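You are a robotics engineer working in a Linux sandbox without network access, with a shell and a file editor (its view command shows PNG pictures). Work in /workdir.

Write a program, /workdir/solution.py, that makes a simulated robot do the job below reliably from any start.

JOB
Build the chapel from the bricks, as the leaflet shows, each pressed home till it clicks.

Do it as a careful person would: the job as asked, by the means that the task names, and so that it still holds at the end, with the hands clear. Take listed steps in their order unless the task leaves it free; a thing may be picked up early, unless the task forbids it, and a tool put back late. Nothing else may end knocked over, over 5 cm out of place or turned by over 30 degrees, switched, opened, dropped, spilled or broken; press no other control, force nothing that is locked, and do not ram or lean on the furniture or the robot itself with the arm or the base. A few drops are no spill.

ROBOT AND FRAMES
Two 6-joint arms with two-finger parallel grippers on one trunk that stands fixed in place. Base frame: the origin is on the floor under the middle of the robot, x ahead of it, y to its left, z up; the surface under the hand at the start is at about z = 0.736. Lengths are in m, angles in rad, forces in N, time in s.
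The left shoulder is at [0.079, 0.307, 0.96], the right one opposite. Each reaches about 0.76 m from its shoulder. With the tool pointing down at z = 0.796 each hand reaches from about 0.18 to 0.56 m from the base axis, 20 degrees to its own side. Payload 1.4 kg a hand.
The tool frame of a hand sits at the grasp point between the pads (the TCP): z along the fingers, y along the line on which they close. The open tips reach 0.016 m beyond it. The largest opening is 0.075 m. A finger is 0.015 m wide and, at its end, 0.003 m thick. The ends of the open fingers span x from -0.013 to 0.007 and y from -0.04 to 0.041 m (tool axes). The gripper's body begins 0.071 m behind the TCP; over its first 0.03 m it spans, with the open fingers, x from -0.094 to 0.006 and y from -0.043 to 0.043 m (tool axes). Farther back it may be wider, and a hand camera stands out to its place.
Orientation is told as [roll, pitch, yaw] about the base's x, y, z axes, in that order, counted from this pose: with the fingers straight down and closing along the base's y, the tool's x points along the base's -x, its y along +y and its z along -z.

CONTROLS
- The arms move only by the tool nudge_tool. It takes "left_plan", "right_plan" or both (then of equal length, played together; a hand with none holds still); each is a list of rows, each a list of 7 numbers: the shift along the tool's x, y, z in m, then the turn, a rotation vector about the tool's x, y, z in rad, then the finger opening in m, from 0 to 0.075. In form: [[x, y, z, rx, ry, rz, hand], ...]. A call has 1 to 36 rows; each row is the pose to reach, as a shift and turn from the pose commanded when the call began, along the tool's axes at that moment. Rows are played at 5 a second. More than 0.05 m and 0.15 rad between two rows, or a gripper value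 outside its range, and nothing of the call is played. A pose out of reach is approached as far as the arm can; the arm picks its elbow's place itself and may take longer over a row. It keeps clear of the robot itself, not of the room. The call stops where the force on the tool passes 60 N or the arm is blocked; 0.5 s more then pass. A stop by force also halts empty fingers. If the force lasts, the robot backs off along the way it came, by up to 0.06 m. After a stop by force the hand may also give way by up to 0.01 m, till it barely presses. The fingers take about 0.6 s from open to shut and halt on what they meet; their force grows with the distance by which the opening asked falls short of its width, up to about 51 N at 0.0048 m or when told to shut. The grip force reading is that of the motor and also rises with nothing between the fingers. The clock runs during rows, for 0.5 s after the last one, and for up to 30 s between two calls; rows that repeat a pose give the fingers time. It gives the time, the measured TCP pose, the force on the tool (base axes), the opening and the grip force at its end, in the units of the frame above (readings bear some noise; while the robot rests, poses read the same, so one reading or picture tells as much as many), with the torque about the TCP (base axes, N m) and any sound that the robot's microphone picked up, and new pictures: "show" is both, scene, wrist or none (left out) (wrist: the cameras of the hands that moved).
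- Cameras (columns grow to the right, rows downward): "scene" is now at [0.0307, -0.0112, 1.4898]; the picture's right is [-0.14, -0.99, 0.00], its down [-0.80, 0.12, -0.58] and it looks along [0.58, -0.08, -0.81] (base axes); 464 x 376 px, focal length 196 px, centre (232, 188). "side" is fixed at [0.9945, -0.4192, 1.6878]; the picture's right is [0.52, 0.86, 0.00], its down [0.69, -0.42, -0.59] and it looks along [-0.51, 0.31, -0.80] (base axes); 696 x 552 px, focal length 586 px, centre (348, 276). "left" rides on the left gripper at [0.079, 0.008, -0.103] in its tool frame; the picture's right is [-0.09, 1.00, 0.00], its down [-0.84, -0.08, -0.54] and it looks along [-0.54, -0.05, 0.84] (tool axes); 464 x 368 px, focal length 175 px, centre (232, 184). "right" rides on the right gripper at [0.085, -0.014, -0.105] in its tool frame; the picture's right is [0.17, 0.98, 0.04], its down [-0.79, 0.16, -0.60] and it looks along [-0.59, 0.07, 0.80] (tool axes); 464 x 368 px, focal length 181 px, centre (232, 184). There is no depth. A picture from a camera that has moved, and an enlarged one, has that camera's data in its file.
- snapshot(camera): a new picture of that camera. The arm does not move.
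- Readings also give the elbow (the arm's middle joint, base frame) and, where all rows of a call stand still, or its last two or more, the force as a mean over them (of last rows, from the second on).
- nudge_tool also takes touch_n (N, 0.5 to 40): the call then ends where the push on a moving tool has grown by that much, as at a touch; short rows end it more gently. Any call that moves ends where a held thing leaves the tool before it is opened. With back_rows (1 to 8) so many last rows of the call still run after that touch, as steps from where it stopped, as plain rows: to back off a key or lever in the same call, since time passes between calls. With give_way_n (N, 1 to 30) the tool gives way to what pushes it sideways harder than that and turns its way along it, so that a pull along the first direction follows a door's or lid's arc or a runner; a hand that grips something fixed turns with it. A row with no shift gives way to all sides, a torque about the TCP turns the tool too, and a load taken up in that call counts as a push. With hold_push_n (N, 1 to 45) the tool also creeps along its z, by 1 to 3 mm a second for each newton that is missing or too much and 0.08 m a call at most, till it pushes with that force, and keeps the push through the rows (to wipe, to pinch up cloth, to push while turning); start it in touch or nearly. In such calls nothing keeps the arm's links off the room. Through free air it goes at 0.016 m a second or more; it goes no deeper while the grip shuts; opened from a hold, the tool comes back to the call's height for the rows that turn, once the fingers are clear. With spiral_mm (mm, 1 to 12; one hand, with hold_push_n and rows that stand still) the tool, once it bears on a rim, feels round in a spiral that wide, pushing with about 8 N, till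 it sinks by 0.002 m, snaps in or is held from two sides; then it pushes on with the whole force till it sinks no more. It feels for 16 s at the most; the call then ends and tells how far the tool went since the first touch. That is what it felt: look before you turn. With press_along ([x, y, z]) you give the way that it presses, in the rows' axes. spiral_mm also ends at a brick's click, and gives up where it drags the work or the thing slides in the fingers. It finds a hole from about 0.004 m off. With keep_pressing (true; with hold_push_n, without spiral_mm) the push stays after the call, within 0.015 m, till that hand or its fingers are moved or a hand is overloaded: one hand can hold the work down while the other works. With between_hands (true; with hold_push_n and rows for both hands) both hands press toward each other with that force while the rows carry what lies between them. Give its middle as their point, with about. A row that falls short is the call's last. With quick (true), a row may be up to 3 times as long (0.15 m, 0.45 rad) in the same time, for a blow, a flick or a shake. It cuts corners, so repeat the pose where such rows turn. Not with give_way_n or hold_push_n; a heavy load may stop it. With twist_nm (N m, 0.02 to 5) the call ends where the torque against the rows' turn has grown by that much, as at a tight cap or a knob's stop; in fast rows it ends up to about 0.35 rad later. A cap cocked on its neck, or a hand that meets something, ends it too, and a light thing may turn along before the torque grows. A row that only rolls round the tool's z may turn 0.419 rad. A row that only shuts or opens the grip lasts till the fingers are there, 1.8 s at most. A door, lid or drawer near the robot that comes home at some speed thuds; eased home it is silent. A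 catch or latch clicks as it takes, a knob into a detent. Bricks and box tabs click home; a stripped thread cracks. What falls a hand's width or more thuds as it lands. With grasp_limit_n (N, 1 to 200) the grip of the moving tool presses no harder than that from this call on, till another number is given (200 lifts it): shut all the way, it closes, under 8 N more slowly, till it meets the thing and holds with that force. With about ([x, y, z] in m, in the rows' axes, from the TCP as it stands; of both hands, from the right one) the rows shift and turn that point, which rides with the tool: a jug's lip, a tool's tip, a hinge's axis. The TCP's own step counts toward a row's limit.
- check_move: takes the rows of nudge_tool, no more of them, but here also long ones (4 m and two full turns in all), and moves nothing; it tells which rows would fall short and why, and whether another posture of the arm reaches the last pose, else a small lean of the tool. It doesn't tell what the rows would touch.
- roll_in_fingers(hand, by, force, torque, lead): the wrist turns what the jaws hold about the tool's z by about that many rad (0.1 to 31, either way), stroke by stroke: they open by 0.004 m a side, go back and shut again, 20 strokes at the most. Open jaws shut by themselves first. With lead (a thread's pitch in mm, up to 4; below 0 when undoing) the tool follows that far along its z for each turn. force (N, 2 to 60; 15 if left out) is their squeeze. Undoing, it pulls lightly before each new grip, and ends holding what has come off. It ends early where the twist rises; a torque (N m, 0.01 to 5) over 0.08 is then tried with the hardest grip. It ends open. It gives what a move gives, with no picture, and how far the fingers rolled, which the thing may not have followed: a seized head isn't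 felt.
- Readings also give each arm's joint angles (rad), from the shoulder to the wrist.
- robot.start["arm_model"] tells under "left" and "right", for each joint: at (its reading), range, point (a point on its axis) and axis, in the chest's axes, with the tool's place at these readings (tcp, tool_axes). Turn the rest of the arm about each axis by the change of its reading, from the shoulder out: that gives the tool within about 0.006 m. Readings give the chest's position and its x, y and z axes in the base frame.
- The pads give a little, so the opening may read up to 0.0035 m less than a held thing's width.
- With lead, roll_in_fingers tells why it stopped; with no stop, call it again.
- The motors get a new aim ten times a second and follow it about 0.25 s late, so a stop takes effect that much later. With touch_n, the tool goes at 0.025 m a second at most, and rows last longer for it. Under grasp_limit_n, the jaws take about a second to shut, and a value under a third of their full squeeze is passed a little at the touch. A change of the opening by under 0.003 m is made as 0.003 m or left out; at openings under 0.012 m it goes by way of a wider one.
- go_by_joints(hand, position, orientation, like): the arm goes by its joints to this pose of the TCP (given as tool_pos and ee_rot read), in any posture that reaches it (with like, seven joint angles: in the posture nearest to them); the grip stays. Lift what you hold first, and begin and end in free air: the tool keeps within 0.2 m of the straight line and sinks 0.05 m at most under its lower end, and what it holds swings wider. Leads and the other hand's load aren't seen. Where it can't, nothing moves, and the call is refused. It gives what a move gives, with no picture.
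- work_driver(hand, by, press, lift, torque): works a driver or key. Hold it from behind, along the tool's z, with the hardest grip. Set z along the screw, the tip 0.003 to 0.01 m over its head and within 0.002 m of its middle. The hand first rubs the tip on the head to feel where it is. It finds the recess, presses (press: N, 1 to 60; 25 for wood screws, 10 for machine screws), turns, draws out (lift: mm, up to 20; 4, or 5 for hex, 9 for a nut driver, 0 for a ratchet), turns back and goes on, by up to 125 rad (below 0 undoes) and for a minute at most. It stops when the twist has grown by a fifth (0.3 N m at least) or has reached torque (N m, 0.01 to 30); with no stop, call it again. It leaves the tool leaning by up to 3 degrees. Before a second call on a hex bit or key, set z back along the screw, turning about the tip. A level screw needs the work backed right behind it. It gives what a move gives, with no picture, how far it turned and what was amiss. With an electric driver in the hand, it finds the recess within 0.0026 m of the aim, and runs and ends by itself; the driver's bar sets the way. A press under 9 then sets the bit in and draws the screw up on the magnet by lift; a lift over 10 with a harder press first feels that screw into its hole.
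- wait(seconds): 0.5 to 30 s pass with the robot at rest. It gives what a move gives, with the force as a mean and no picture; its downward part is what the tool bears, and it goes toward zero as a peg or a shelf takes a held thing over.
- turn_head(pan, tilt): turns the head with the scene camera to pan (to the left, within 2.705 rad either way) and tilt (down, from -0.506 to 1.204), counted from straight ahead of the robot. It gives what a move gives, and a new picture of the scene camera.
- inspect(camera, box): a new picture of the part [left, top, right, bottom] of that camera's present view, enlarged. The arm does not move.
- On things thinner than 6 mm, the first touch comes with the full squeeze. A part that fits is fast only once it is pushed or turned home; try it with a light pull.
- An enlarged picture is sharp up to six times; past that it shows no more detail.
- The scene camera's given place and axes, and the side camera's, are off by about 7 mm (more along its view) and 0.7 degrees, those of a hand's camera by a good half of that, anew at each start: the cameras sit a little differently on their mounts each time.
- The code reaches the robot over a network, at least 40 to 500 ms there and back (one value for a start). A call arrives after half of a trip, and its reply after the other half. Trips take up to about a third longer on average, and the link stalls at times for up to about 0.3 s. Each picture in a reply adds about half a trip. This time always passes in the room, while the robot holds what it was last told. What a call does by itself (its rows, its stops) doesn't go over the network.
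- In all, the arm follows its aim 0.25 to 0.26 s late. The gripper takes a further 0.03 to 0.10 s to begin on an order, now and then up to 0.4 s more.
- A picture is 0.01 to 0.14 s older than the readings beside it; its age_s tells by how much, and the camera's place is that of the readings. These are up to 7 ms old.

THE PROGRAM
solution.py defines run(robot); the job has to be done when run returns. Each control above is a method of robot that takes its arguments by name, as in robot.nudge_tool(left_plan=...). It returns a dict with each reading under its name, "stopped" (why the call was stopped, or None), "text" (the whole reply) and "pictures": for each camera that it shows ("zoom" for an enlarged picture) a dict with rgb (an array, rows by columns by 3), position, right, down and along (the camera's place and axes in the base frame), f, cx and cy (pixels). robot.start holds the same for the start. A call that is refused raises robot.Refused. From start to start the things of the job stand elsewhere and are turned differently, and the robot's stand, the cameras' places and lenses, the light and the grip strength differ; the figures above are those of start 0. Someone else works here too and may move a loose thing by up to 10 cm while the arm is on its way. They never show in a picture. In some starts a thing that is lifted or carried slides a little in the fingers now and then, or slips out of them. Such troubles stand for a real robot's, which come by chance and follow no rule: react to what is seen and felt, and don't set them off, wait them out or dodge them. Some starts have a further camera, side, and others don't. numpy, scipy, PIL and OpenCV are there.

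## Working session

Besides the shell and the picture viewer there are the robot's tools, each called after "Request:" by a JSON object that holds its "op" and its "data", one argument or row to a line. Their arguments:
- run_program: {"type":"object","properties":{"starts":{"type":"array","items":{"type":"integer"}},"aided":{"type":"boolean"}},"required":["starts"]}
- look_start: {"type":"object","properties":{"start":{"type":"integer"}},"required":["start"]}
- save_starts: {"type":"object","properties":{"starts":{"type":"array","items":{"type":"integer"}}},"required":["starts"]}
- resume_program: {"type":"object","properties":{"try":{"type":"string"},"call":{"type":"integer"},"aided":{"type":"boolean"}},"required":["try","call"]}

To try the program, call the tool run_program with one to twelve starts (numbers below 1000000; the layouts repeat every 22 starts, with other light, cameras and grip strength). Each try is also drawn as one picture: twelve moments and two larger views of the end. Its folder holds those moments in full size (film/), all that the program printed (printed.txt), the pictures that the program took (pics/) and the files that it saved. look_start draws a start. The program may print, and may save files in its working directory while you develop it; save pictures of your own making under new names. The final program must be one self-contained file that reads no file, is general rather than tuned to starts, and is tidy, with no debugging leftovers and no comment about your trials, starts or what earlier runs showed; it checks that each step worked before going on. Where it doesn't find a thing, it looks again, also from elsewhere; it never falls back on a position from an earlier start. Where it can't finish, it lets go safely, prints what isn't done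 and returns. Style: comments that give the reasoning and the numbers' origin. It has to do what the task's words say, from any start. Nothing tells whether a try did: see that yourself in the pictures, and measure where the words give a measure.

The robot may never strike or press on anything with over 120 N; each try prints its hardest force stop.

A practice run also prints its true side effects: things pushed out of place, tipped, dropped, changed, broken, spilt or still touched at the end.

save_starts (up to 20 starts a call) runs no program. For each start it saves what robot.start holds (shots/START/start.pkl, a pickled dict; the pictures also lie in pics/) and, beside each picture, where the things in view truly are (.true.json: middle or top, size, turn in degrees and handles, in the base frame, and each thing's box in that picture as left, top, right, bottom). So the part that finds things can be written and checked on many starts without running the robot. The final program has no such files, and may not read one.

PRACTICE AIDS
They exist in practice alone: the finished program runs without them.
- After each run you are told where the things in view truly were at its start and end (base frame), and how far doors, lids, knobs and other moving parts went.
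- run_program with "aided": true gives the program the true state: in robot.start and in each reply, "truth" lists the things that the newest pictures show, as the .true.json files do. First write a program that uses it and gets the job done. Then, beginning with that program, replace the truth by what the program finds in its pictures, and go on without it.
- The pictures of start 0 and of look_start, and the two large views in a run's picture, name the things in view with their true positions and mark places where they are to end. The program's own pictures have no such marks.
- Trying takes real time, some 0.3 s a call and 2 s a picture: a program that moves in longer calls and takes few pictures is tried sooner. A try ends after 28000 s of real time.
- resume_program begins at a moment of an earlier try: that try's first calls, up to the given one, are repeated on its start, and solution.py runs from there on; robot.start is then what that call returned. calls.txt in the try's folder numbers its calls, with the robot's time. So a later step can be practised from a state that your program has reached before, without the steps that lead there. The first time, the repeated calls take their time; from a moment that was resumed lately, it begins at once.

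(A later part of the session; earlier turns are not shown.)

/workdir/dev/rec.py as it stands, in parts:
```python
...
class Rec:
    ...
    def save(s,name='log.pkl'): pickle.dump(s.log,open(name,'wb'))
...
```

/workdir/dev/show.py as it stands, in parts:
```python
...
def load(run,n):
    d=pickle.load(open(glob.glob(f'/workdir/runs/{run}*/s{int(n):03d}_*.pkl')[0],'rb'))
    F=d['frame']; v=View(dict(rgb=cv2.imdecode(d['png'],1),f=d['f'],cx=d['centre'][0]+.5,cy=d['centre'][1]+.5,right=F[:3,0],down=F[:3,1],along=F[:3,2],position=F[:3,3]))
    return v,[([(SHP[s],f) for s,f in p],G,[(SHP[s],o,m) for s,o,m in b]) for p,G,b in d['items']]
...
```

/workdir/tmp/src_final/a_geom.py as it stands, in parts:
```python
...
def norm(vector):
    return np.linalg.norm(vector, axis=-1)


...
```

Request:
{"op": "run_program", "data": {
  "starts": [84,85,86,87,88,89]
}}

```text
start 84: the program ran to its end; ended at 1704 s after 962 calls; force stops 0; side effects: none; picture: runs/044_start84/film.png
truly, at the start (base frame, m): green base plate middle [0.593, -0.12, 0.742], turned 163.0 degrees; beige two-by-two building tile middle [0.347, -0.297, 0.74], turned 174.0 degrees; brown two-by-two brick middle [0.48, -0.251, 0.748], turned 119.0 degrees; grey two-by-three brick middle [0.577, -0.25, 0.748], turned -105.0 degrees; grey two-by-three brick middle [0.658, 0.057, 0.748], turned -45.0 degrees; blue two-by-three brick middle [0.396, -0.64, 0.748], turned 168.0 degrees; brown two-by-two brick middle [0.479, -0.024, 0.748], turned 140.0 degrees; purple two-by-three brick middle [0.555, -0.388, 0.748], turned 28.0 degrees; white two-by-four brick middle [0.297, -0.407, 0.748], turned -6.0 degrees; white two-by-four brick middle [0.461, -0.329, 0.748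], turned 46.0 degrees; red two-by-three sloped brick middle [0.285, -0.29, 0.748], turned 37.0 degrees; white two-by-two brick middle [0.416, -0.116, 0.748], turned -77.0 degrees; red two-by-three sloped brick middle [0.304, -0.556, 0.748], turned 90.0 degrees; light blue two-by-two brick middle [0.427, 0.132, 0.748], turned -23.0 degrees; red two-by-two building plate middle [0.403, -0.202, 0.742], turned 70.0 degrees; yellow one-by-two brick middle [0.371, 0.158, 0.748], turned -48.0 degrees
truly, at the end (base frame, m): green base plate middle [0.35, 0.007, 0.742], turned 89.0 degrees; beige two-by-two building tile middle [0.334, 0.007, 0.746], turned -91.0 degrees; brown two-by-two brick middle [0.366, 0.006, 0.774], turned 179.0 degrees; grey two-by-three brick middle [0.366, -0.034, 0.755], turned -91.0 degrees; grey two-by-three brick middle [0.366, 0.046, 0.755], turned -91.0 degrees; blue two-by-three brick middle [0.366, 0.046, 0.774], turned -91.0 degrees; brown two-by-two brick middle [0.366, 0.006, 0.755], turned 89.0 degrees; purple two-by-three brick middle [0.366, -0.034, 0.774], turned 89.0 degrees; white two-by-four brick middle [0.366, -0.026, 0.793], turned -91.0 degrees; white two-by-four brick middle [0.366, 0.038, 0.793], turned 89.0 degrees; red two-by-three sloped brick middle [0.366, 0.046, 0.812], turned 89.0 degrees; white two-by-two brick middle [0.366, 0.006, 0.812], turned -1.0 degrees; red two-by-three sloped brick middle [0.366, -0.034, 0.812], turned -91.0 degrees; light blue two-by-two brick middle [0.366, 0.006, 0.831], turned -91.0 degrees; red two-by-two building plate middle [0.366, 0.006, 0.844], turned 90.0 degrees; yellow one-by-two brick middle [0.358, 0.006, 0.857], turned -91.0 degrees
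The chapel is built.

start 85: the program ran to its end; ended at 1471 s after 889 calls; force stops 0; side effects: none; picture: runs/044_start85/film.png
truly, at the start (base frame, m): green base plate middle [0.523, -0.159, 0.742], turned -28.0 degrees; beige two-by-two building tile middle [0.649, -0.295, 0.74], turned 169.0 degrees; brown two-by-two brick middle [0.526, -0.454, 0.748], turned -39.0 degrees; grey two-by-three brick middle [0.378, -0.571, 0.748], turned -78.0 degrees; grey two-by-three brick middle [0.596, 0.018, 0.748], turned 148.0 degrees; blue two-by-three brick middle [0.463, 0.336, 0.748], turned 70.0 degrees; brown two-by-two brick middle [0.37, -0.343, 0.748], turned -65.0 degrees; purple two-by-three brick middle [0.254, -0.261, 0.748], turned 114.0 degrees; white two-by-four brick middle [0.379, 0.184, 0.748], turned 21.0 degrees; white two-by-four brick middle [0.257, -0.423, 0.748], turned -87.0 degrees; red two-by-three sloped brick middle [0.258, 0.114, 0.748], turned 79.0 degrees; white two-by-two brick middle [0.717, 0.261, 0.748], turned 75.0 degrees; red two-by-three sloped brick middle [0.474, 0.035, 0.748], turned 123.0 degrees; light blue two-by-two brick middle [0.614, -0.373, 0.748], turned 11.0 degrees; red two-by-two building plate middle [0.398, -0.258, 0.742], turned -114.0 degrees; yellow one-by-two brick middle [0.482, -0.037, 0.748], turned 88.0 degrees
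truly, at the end (base frame, m): green base plate middle [0.358, -0.01, 0.742], turned -91.0 degrees; beige two-by-two building tile middle [0.342, -0.01, 0.746], turned -91.0 degrees; brown two-by-two brick middle [0.374, -0.011, 0.774], turned 89.0 degrees; grey two-by-three brick middle [0.373, -0.051, 0.755], turned 89.0 degrees; grey two-by-three brick middle [0.374, 0.029, 0.755], turned -91.0 degrees; blue two-by-three brick middle [0.374, 0.029, 0.774], turned -91.0 degrees; brown two-by-two brick middle [0.374, -0.011, 0.755], turned -1.0 degrees; purple two-by-three brick middle [0.373, -0.051, 0.774], turned 89.0 degrees; white two-by-four brick middle [0.374, 0.021, 0.793], turned -91.0 degrees; white two-by-four brick middle [0.373, -0.043, 0.793], turned 89.0 degrees; red two-by-three sloped brick middle [0.373, -0.05, 0.813], turned -91.0 degrees; white two-by-two brick middle [0.374, -0.011, 0.812], turned -1.0 degrees; red two-by-three sloped brick middle [0.374, 0.029, 0.812], turned 89.0 degrees; light blue two-by-two brick middle [0.374, -0.011, 0.832], turned 89.0 degrees; red two-by-two building plate middle [0.374, -0.011, 0.844], turned -91.0 degrees; yellow one-by-two brick middle [0.366, -0.01, 0.857], turned 89.0 degrees
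Looking again: the light blue 2x2 brick is not where it was seen
The chapel is built.

start 86: the program ran to its end; ended at 2090 s after 1115 calls; force stops 0; side effects: none; picture: runs/044_start86/film.png
truly, at the start (base frame, m): green base plate middle [0.453, -0.031, 0.749], turned 74.0 degrees; beige two-by-two building tile middle [0.234, -0.022, 0.747], turned 145.0 degrees; brown two-by-two brick middle [0.559, 0.144, 0.755], turned 20.0 degrees; grey two-by-three brick middle [0.282, -0.219, 0.755], turned 78.0 degrees; grey two-by-three brick middle [0.584, -0.179, 0.755], turned -24.0 degrees; blue two-by-three brick middle [0.732, 0.321, 0.755], turned 98.0 degrees; brown two-by-two brick middle [0.627, 0.189, 0.755], turned -36.0 degrees; purple two-by-three brick middle [0.571, -0.109, 0.755], turned -12.0 degrees; white two-by-four brick middle [0.439, 0.163, 0.755], turned -23.0 degrees; white two-by-four brick middle [0.497, -0.206, 0.755], turned 149.0 degrees; red two-by-three sloped brick middle [0.446, -0.415, 0.755], turned 15.0 degrees; white two-by-two brick middle [0.512, -0.343, 0.755], turned -132.0 degrees; red two-by-three sloped brick middle [0.522, -0.458, 0.755], turned 7.0 degrees; light blue two-by-two brick middle [0.613, 0.067, 0.755], turned -75.0 degrees; red two-by-two building plate middle [0.614, -0.32, 0.749], turned 15.0 degrees; yellow one-by-two brick middle [0.385, -0.243, 0.755], turned -67.0 degrees
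truly, at the end (base frame, m): green base plate middle [0.335, -0.022, 0.749], turned 93.0 degrees; beige two-by-two building tile middle [0.319, -0.023, 0.753], turned 4.0 degrees; brown two-by-two brick middle [0.351, -0.021, 0.762], turned -87.0 degrees; grey two-by-three brick middle [0.349, 0.019, 0.762], turned 93.0 degrees; grey two-by-three brick middle [0.353, -0.061, 0.762], turned 93.0 degrees; blue two-by-three brick middle [0.349, 0.019, 0.781], turned -87.0 degrees; brown two-by-two brick middle [0.351, -0.021, 0.781], turned -87.0 degrees; purple two-by-three brick middle [0.353, -0.061, 0.781], turned 93.0 degrees; white two-by-four brick middle [0.349, 0.011, 0.8], turned -87.0 degrees; white two-by-four brick middle [0.353, -0.053, 0.8], turned -87.0 degrees; red two-by-three sloped brick middle [0.349, 0.019, 0.819], turned 93.0 degrees; white two-by-two brick middle [0.351, -0.021, 0.819], turned 3.0 degrees; red two-by-three sloped brick middle [0.353, -0.061, 0.819], turned -87.0 degrees; light blue two-by-two brick middle [0.351, -0.021, 0.838], turned -177.0 degrees; red two-by-two building plate middle [0.351, -0.021, 0.851], turned 3.0 degrees; yellow one-by-two brick middle [0.343, -0.021, 0.883], turned 93.0 degrees
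The chapel is built.

start 87: the program ran to its end; ended at 1506 s after 971 calls; force stops 0; side effects: none; picture: runs/044_start87/film.png
truly, at the start (base frame, m): green base plate middle [0.463, -0.053, 0.739], turned 116.0 degrees; beige two-by-two building tile middle [0.58, 0.155, 0.737], turned -48.0 degrees; brown two-by-two brick middle [0.425, 0.077, 0.746], turned -112.0 degrees; grey two-by-three brick middle [0.299, 0.291, 0.746], turned -155.0 degrees; grey two-by-three brick middle [0.366, 0.115, 0.746], turned 58.0 degrees; blue two-by-three brick middle [0.583, 0.015, 0.746], turned 179.0 degrees; brown two-by-two brick middle [0.287, -0.023, 0.746], turned -96.0 degrees; purple two-by-three brick middle [0.218, 0.165, 0.746], turned 18.0 degrees; white two-by-four brick middle [0.542, -0.181, 0.746], turned 140.0 degrees; white two-by-four brick middle [0.673, -0.236, 0.746], turned -33.0 degrees; red two-by-three sloped brick middle [0.454, -0.42, 0.746], turned -103.0 degrees; white two-by-two brick middle [0.474, -0.276, 0.746], turned 158.0 degrees; red two-by-three sloped brick middle [0.579, 0.241, 0.746], turned -162.0 degrees; light blue two-by-two brick middle [0.582, 0.416, 0.746], turned 53.0 degrees; red two-by-two building plate middle [0.377, -0.264, 0.739], turned -128.0 degrees; yellow one-by-two brick middle [0.497, 0.214, 0.746], turned 159.0 degrees
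truly, at the end (base frame, m): green base plate middle [0.337, -0.025, 0.739], turned 89.0 degrees; beige two-by-two building tile middle [0.321, -0.024, 0.744], turned -91.0 degrees; brown two-by-two brick middle [0.353, -0.025, 0.752], turned -91.0 degrees; grey two-by-three brick middle [0.352, -0.065, 0.752], turned -91.0 degrees; grey two-by-three brick middle [0.353, 0.015, 0.752], turned 89.0 degrees; blue two-by-three brick middle [0.353, 0.015, 0.771], turned -91.0 degrees; brown two-by-two brick middle [0.353, -0.025, 0.771], turned -91.0 degrees; purple two-by-three brick middle [0.352, -0.065, 0.771], turned -91.0 degrees; white two-by-four brick middle [0.353, 0.007, 0.791], turned -91.0 degrees; white two-by-four brick middle [0.352, -0.057, 0.791], turned 89.0 degrees; red two-by-three sloped brick middle [0.352, -0.065, 0.81], turned -91.0 degrees; white two-by-two brick middle [0.353, -0.025, 0.81], turned -91.0 degrees; red two-by-three sloped brick middle [0.353, 0.015, 0.81], turned 89.0 degrees; light blue two-by-two brick middle [0.353, -0.025, 0.829], turned -91.0 degrees; red two-by-two building plate middle [0.353, -0.025, 0.842], turned -1.0 degrees; yellow one-by-two brick middle [0.345, -0.025, 0.874], turned 89.0 degrees
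Looking again: the yellow 1x2 brick is not where it was seen
The chapel is built.

start 88: the program ran to its end; ended at 2053 s after 976 calls; force stops 1, the hardest at 60 N; side effects: none; picture: runs/044_start88/film.png
truly, at the start (base frame, m): green base plate middle [0.572, -0.075, 0.741], turned -28.0 degrees; beige two-by-two building tile middle [0.429, -0.218, 0.739], turned 3.0 degrees; brown two-by-two brick middle [0.44, 0.075, 0.747], turned 77.0 degrees; grey two-by-three brick middle [0.382, 0.309, 0.747], turned -48.0 degrees; grey two-by-three brick middle [0.258, -0.33, 0.747], turned -103.0 degrees; blue two-by-three brick middle [0.399, -0.082, 0.747], turned 89.0 degrees; brown two-by-two brick middle [0.671, -0.446, 0.747], turned -164.0 degrees; purple two-by-three brick middle [0.572, 0.095, 0.747], turned 56.0 degrees; white two-by-four brick middle [0.467, -0.425, 0.747], turned -125.0 degrees; white two-by-four brick middle [0.573, -0.545, 0.747], turned -68.0 degrees; red two-by-three sloped brick middle [0.343, 0.111, 0.747], turned 89.0 degrees; white two-by-two brick middle [0.593, -0.362, 0.747], turned 6.0 degrees; red two-by-three sloped brick middle [0.272, 0.031, 0.747], turned -46.0 degrees; light blue two-by-two brick middle [0.54, -0.157, 0.747], turned 18.0 degrees; red two-by-two building plate middle [0.538, -0.262, 0.741], turned -134.0 degrees; yellow one-by-two brick middle [0.368, 0.041, 0.747], turned -133.0 degrees
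truly, at the end (base frame, m): green base plate middle [0.356, -0.022, 0.741], turned -106.0 degrees; beige two-by-two building tile middle [0.341, -0.017, 0.745], turned 74.0 degrees; brown two-by-two brick middle [0.372, -0.026, 0.754], turned 74.0 degrees; grey two-by-three brick middle [0.361, -0.064, 0.754], turned -106.0 degrees; grey two-by-three brick middle [0.382, 0.013, 0.754], turned -106.0 degrees; blue two-by-three brick middle [0.382, 0.013, 0.773], turned 74.0 degrees; brown two-by-two brick middle [0.372, -0.026, 0.773], turned -106.0 degrees; purple two-by-three brick middle [0.361, -0.064, 0.773], turned -106.0 degrees; white two-by-four brick middle [0.38, 0.005, 0.792], turned -106.0 degrees; white two-by-four brick middle [0.363, -0.057, 0.792], turned 74.0 degrees; red two-by-three sloped brick middle [0.361, -0.064, 0.811], turned -106.0 degrees; white two-by-two brick middle [0.371, -0.026, 0.811], turned 74.0 degrees; red two-by-three sloped brick middle [0.382, 0.013, 0.811], turned 74.0 degrees; light blue two-by-two brick middle [0.371, -0.026, 0.831], turned 74.0 degrees; red two-by-two building plate middle [0.371, -0.026, 0.843], turned -106.0 degrees; yellow one-by-two brick middle [0.364, -0.024, 0.856], turned 74.0 degrees
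Looking again: the blue 2x3 brick is not where it was seen
The chapel is built.

start 89: the program ran to its end; ended at 1371 s after 872 calls; force stops 0; side effects: none; picture: runs/044_start89/film.png
truly, at the start (base frame, m): green base plate middle [0.509, -0.04, 0.743], turned -104.0 degrees; beige two-by-two building tile middle [0.457, -0.374, 0.741], turned -55.0 degrees; brown two-by-two brick middle [0.611, -0.481, 0.749], turned 97.0 degrees; grey two-by-three brick middle [0.338, -0.128, 0.749], turned -117.0 degrees; grey two-by-three brick middle [0.251, -0.317, 0.749], turned -172.0 degrees; blue two-by-three brick middle [0.643, 0.113, 0.749], turned -90.0 degrees; brown two-by-two brick middle [0.481, 0.151, 0.749], turned 5.0 degrees; purple two-by-three brick middle [0.552, 0.201, 0.749], turned 122.0 degrees; white two-by-four brick middle [0.677, -0.405, 0.749], turned 94.0 degrees; white two-by-four brick middle [0.449, -0.567, 0.749], turned 66.0 degrees; red two-by-three sloped brick middle [0.704, 0.239, 0.749], turned 92.0 degrees; white two-by-two brick middle [0.512, -0.195, 0.749], turned 151.0 degrees; red two-by-three sloped brick middle [0.371, 0.248, 0.749], turned -67.0 degrees; light blue two-by-two brick middle [0.372, -0.447, 0.749], turned -129.0 degrees; red two-by-two building plate middle [0.345, -0.22, 0.743], turned 52.0 degrees; yellow one-by-two brick middle [0.426, 0.252, 0.749], turned 92.0 degrees
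truly, at the end (base frame, m): green base plate middle [0.34, 0.011, 0.743], turned -93.0 degrees; beige two-by-two building tile middle [0.324, 0.012, 0.747], turned 87.0 degrees; brown two-by-two brick middle [0.356, 0.01, 0.775], turned 177.0 degrees; grey two-by-three brick middle [0.358, 0.05, 0.756], turned -93.0 degrees; grey two-by-three brick middle [0.354, -0.03, 0.756], turned 87.0 degrees; blue two-by-three brick middle [0.358, 0.05, 0.775], turned -93.0 degrees; brown two-by-two brick middle [0.356, 0.01, 0.756], turned -93.0 degrees; purple two-by-three brick middle [0.354, -0.03, 0.775], turned 87.0 degrees; white two-by-four brick middle [0.358, 0.042, 0.794], turned -93.0 degrees; white two-by-four brick middle [0.355, -0.022, 0.794], turned -93.0 degrees; red two-by-three sloped brick middle [0.354, -0.03, 0.813], turned -93.0 degrees; white two-by-two brick middle [0.356, 0.01, 0.813], turned -93.0 degrees; red two-by-three sloped brick middle [0.358, 0.05, 0.813], turned 87.0 degrees; light blue two-by-two brick middle [0.356, 0.01, 0.833], turned -3.0 degrees; red two-by-two building plate middle [0.356, 0.01, 0.845], turned 87.0 degrees; yellow one-by-two brick middle [0.349, 0.01, 0.916], turned 86.0 degrees
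The chapel is built.
```

View /workdir/runs/044_start89/film.png

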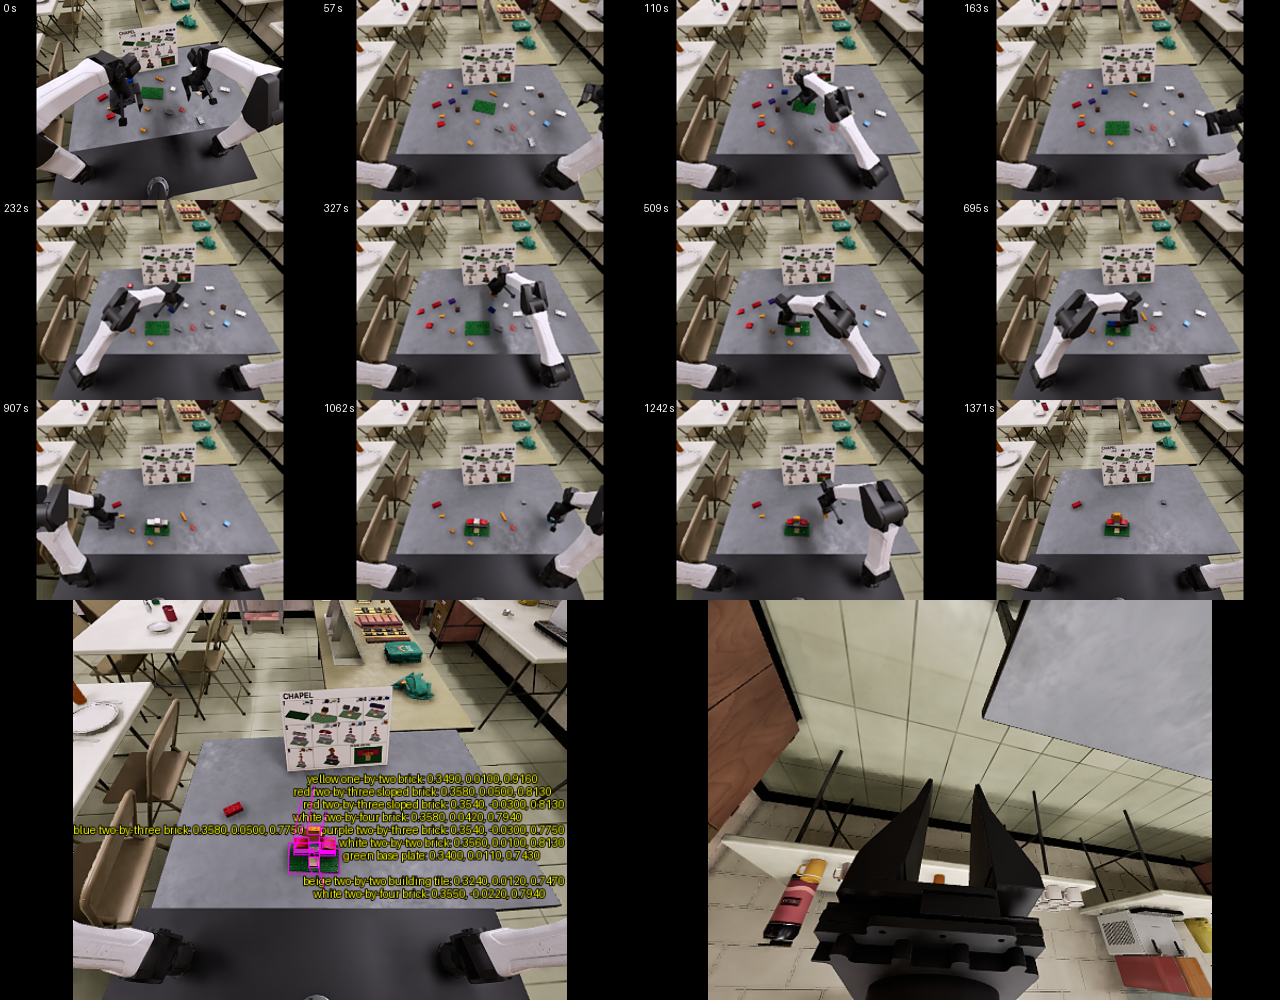

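```bash
cd /workdir && ls runs/044_start89/film | head -20; ls runs/044_start89/pics | tail -6; ls start0/pics
```

```text
00_0s.png
01_57s.png
02_110s.png
03_163s.png
04_232s.png
05_327s.png
06_509s.png
07_695s.png
08_907s.png
09_1062s.png
10_1242s.png
11_1371s.png
923_zoom.json
923_zoom.png
924_zoom.json
924_zoom.png
925_zoom.json
925_zoom.png
000_left.json
000_left.png
000_right.json
000_right.png
000_scene.json
000_scene.png
000_side.json
000_side.png
```

```bash
cd /workdir && cat > dev/last.py <<'E'
import sys,glob,os
from PIL import Image, ImageDraw
runs=sorted(glob.glob(f'runs/{sys.argv[1]}_start*'),key=lambda s:int(s.split('start')[1]))
W=400;H=330
n=3
im=Image.new('RGB',(W*n*2 if False else W*n,H*len(runs)))
for r,run in enumerate(runs):
    pics=sorted(glob.glob(run+'/pics/*_zoom.png'),key=lambda s:int(os.path.basename(s).split('_')[0]))[-n:]
    for c,p in enumerate(pics):
        i=Image.open(p).convert('RGB'); i.thumbnail((W,H)); ImageDraw.Draw(i).text((3,3),run[5:]+' '+os.path.basename(p),fill=(255,255,0)); im.paste(i,(c*W,r*H))
im.save(f'tmp/last_{sys.argv[1]}.png')
E
python3 dev/last.py 044; for r in runs/044_start8*; do echo $r; cat $r/printed.txt; done
```

```text
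runs/044_start84
The chapel is built.
runs/044_start85
Looking again: the light blue 2x2 brick is not where it was seen
The chapel is built.
runs/044_start86
The chapel is built.
runs/044_start87
Looking again: the yellow 1x2 brick is not where it was seen
The chapel is built.
runs/044_start88
Looking again: the blue 2x3 brick is not where it was seen
The chapel is built.
runs/044_start89
The chapel is built.
```

View /workdir/tmp/last_044.png

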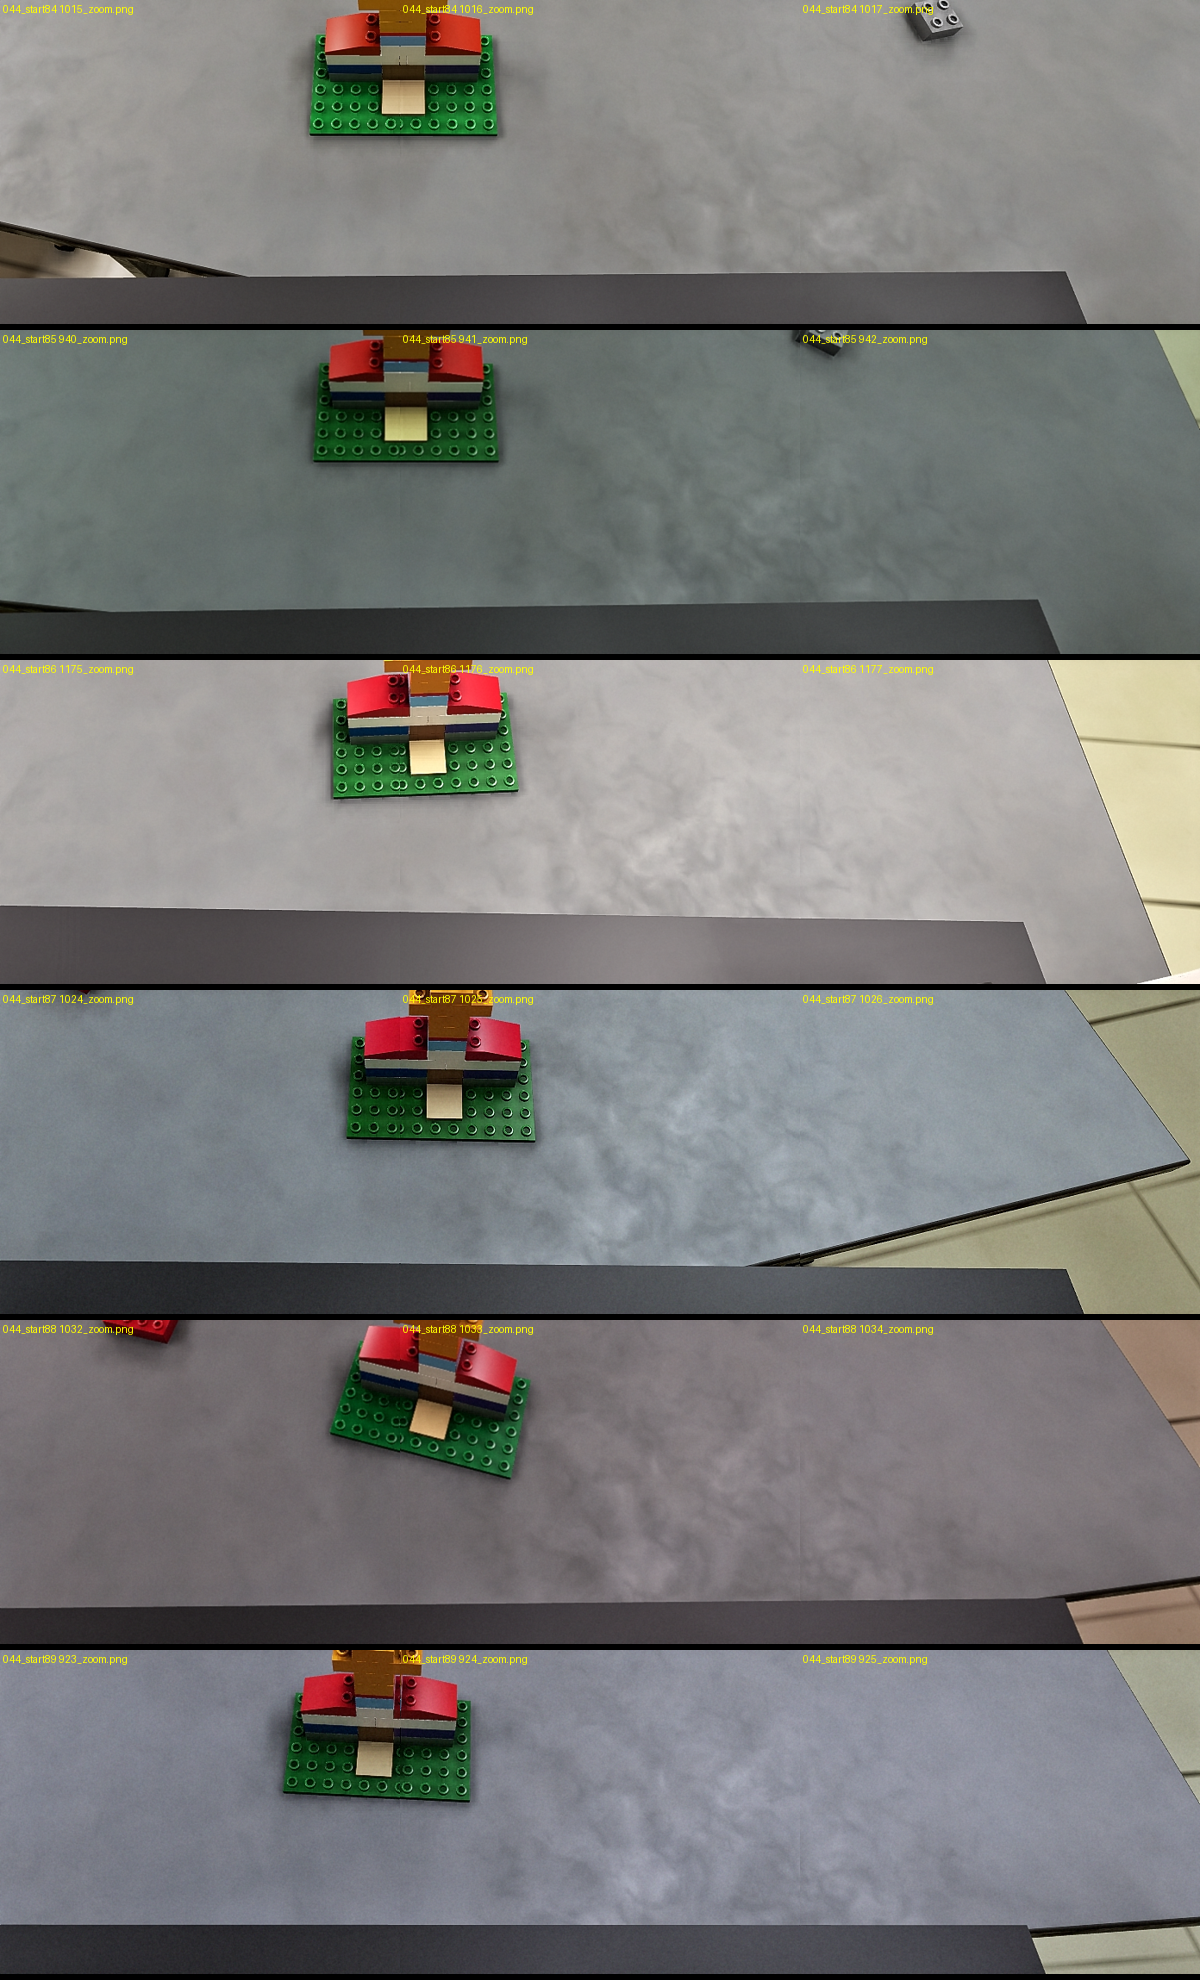

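```bash
cd /workdir && cat runs/044_start85/pics/941_zoom.json; echo; cat > dev/last.py <<'E'
import sys,glob,os,json
import numpy as np, cv2
from PIL import Image, ImageDraw
runs=sorted(glob.glob(f'runs/{sys.argv[1]}_start*'),key=lambda s:int(s.split('start')[1]))
W=520;H=560
im=Image.new('RGB',(W*3,H*((len(runs)+2)//3)))
for r,run in enumerate(runs):
    pics=sorted(glob.glob(run+'/pics/*_zoom.png'),key=lambda s:int(os.path.basename(s).split('_')[0]))[-9:]
    out=np.zeros((H,W,3),np.uint8)
    for p in pics:
        j=json.load(open(p[:-3]+'json')); I=np.array(Image.open(p).convert('RGB'))
        R=np.array([j['right'],j['down'],j['along']]); pos=np.array(j['position'])
        if pos[2]<1.3: continue
        K=np.array([[j['f'],0,j['cx']],[0,j['f'],j['cy']],[0,0,1]])
        a=np.array([0.355,-0.005,0.80])-pos; a/=np.linalg.norm(a); ri=np.cross(a,[0,0,1]); ri/=np.linalg.norm(ri); d=np.cross(a,ri)
        Kv=np.array([[1700,0,W/2],[0,1700,H/2],[0,0,1]])
        Hm=Kv@np.array([ri,d,a])@R.T@np.linalg.inv(K)
        w=cv2.warpPerspective(I,Hm,(W,H),flags=cv2.INTER_CUBIC); m=cv2.erode(cv2.warpPerspective(np.full(I.shape[:2],255,np.uint8),Hm,(W,H)),np.ones((5,5)))>250
        out[m]=w[m]
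    i=Image.fromarray(out); ImageDraw.Draw(i).text((3,3),run[5:],fill=(255,255,0)); im.paste(i,(r%3*W,r//3*H))
im.save(f'tmp/last_{sys.argv[1]}.png')
E
python3 dev/last.py 044
```

```text
{"position": [0.0314, -0.0, 1.4896], "right": [0.0, -1.0, 0.0], "down": [-0.8137, 0.0, -0.5813], "along": [0.5813, 0.0, -0.8137], "f": 1000.2, "cx": 3.9, "cy": -125.2, "age_s": 0.033}
```

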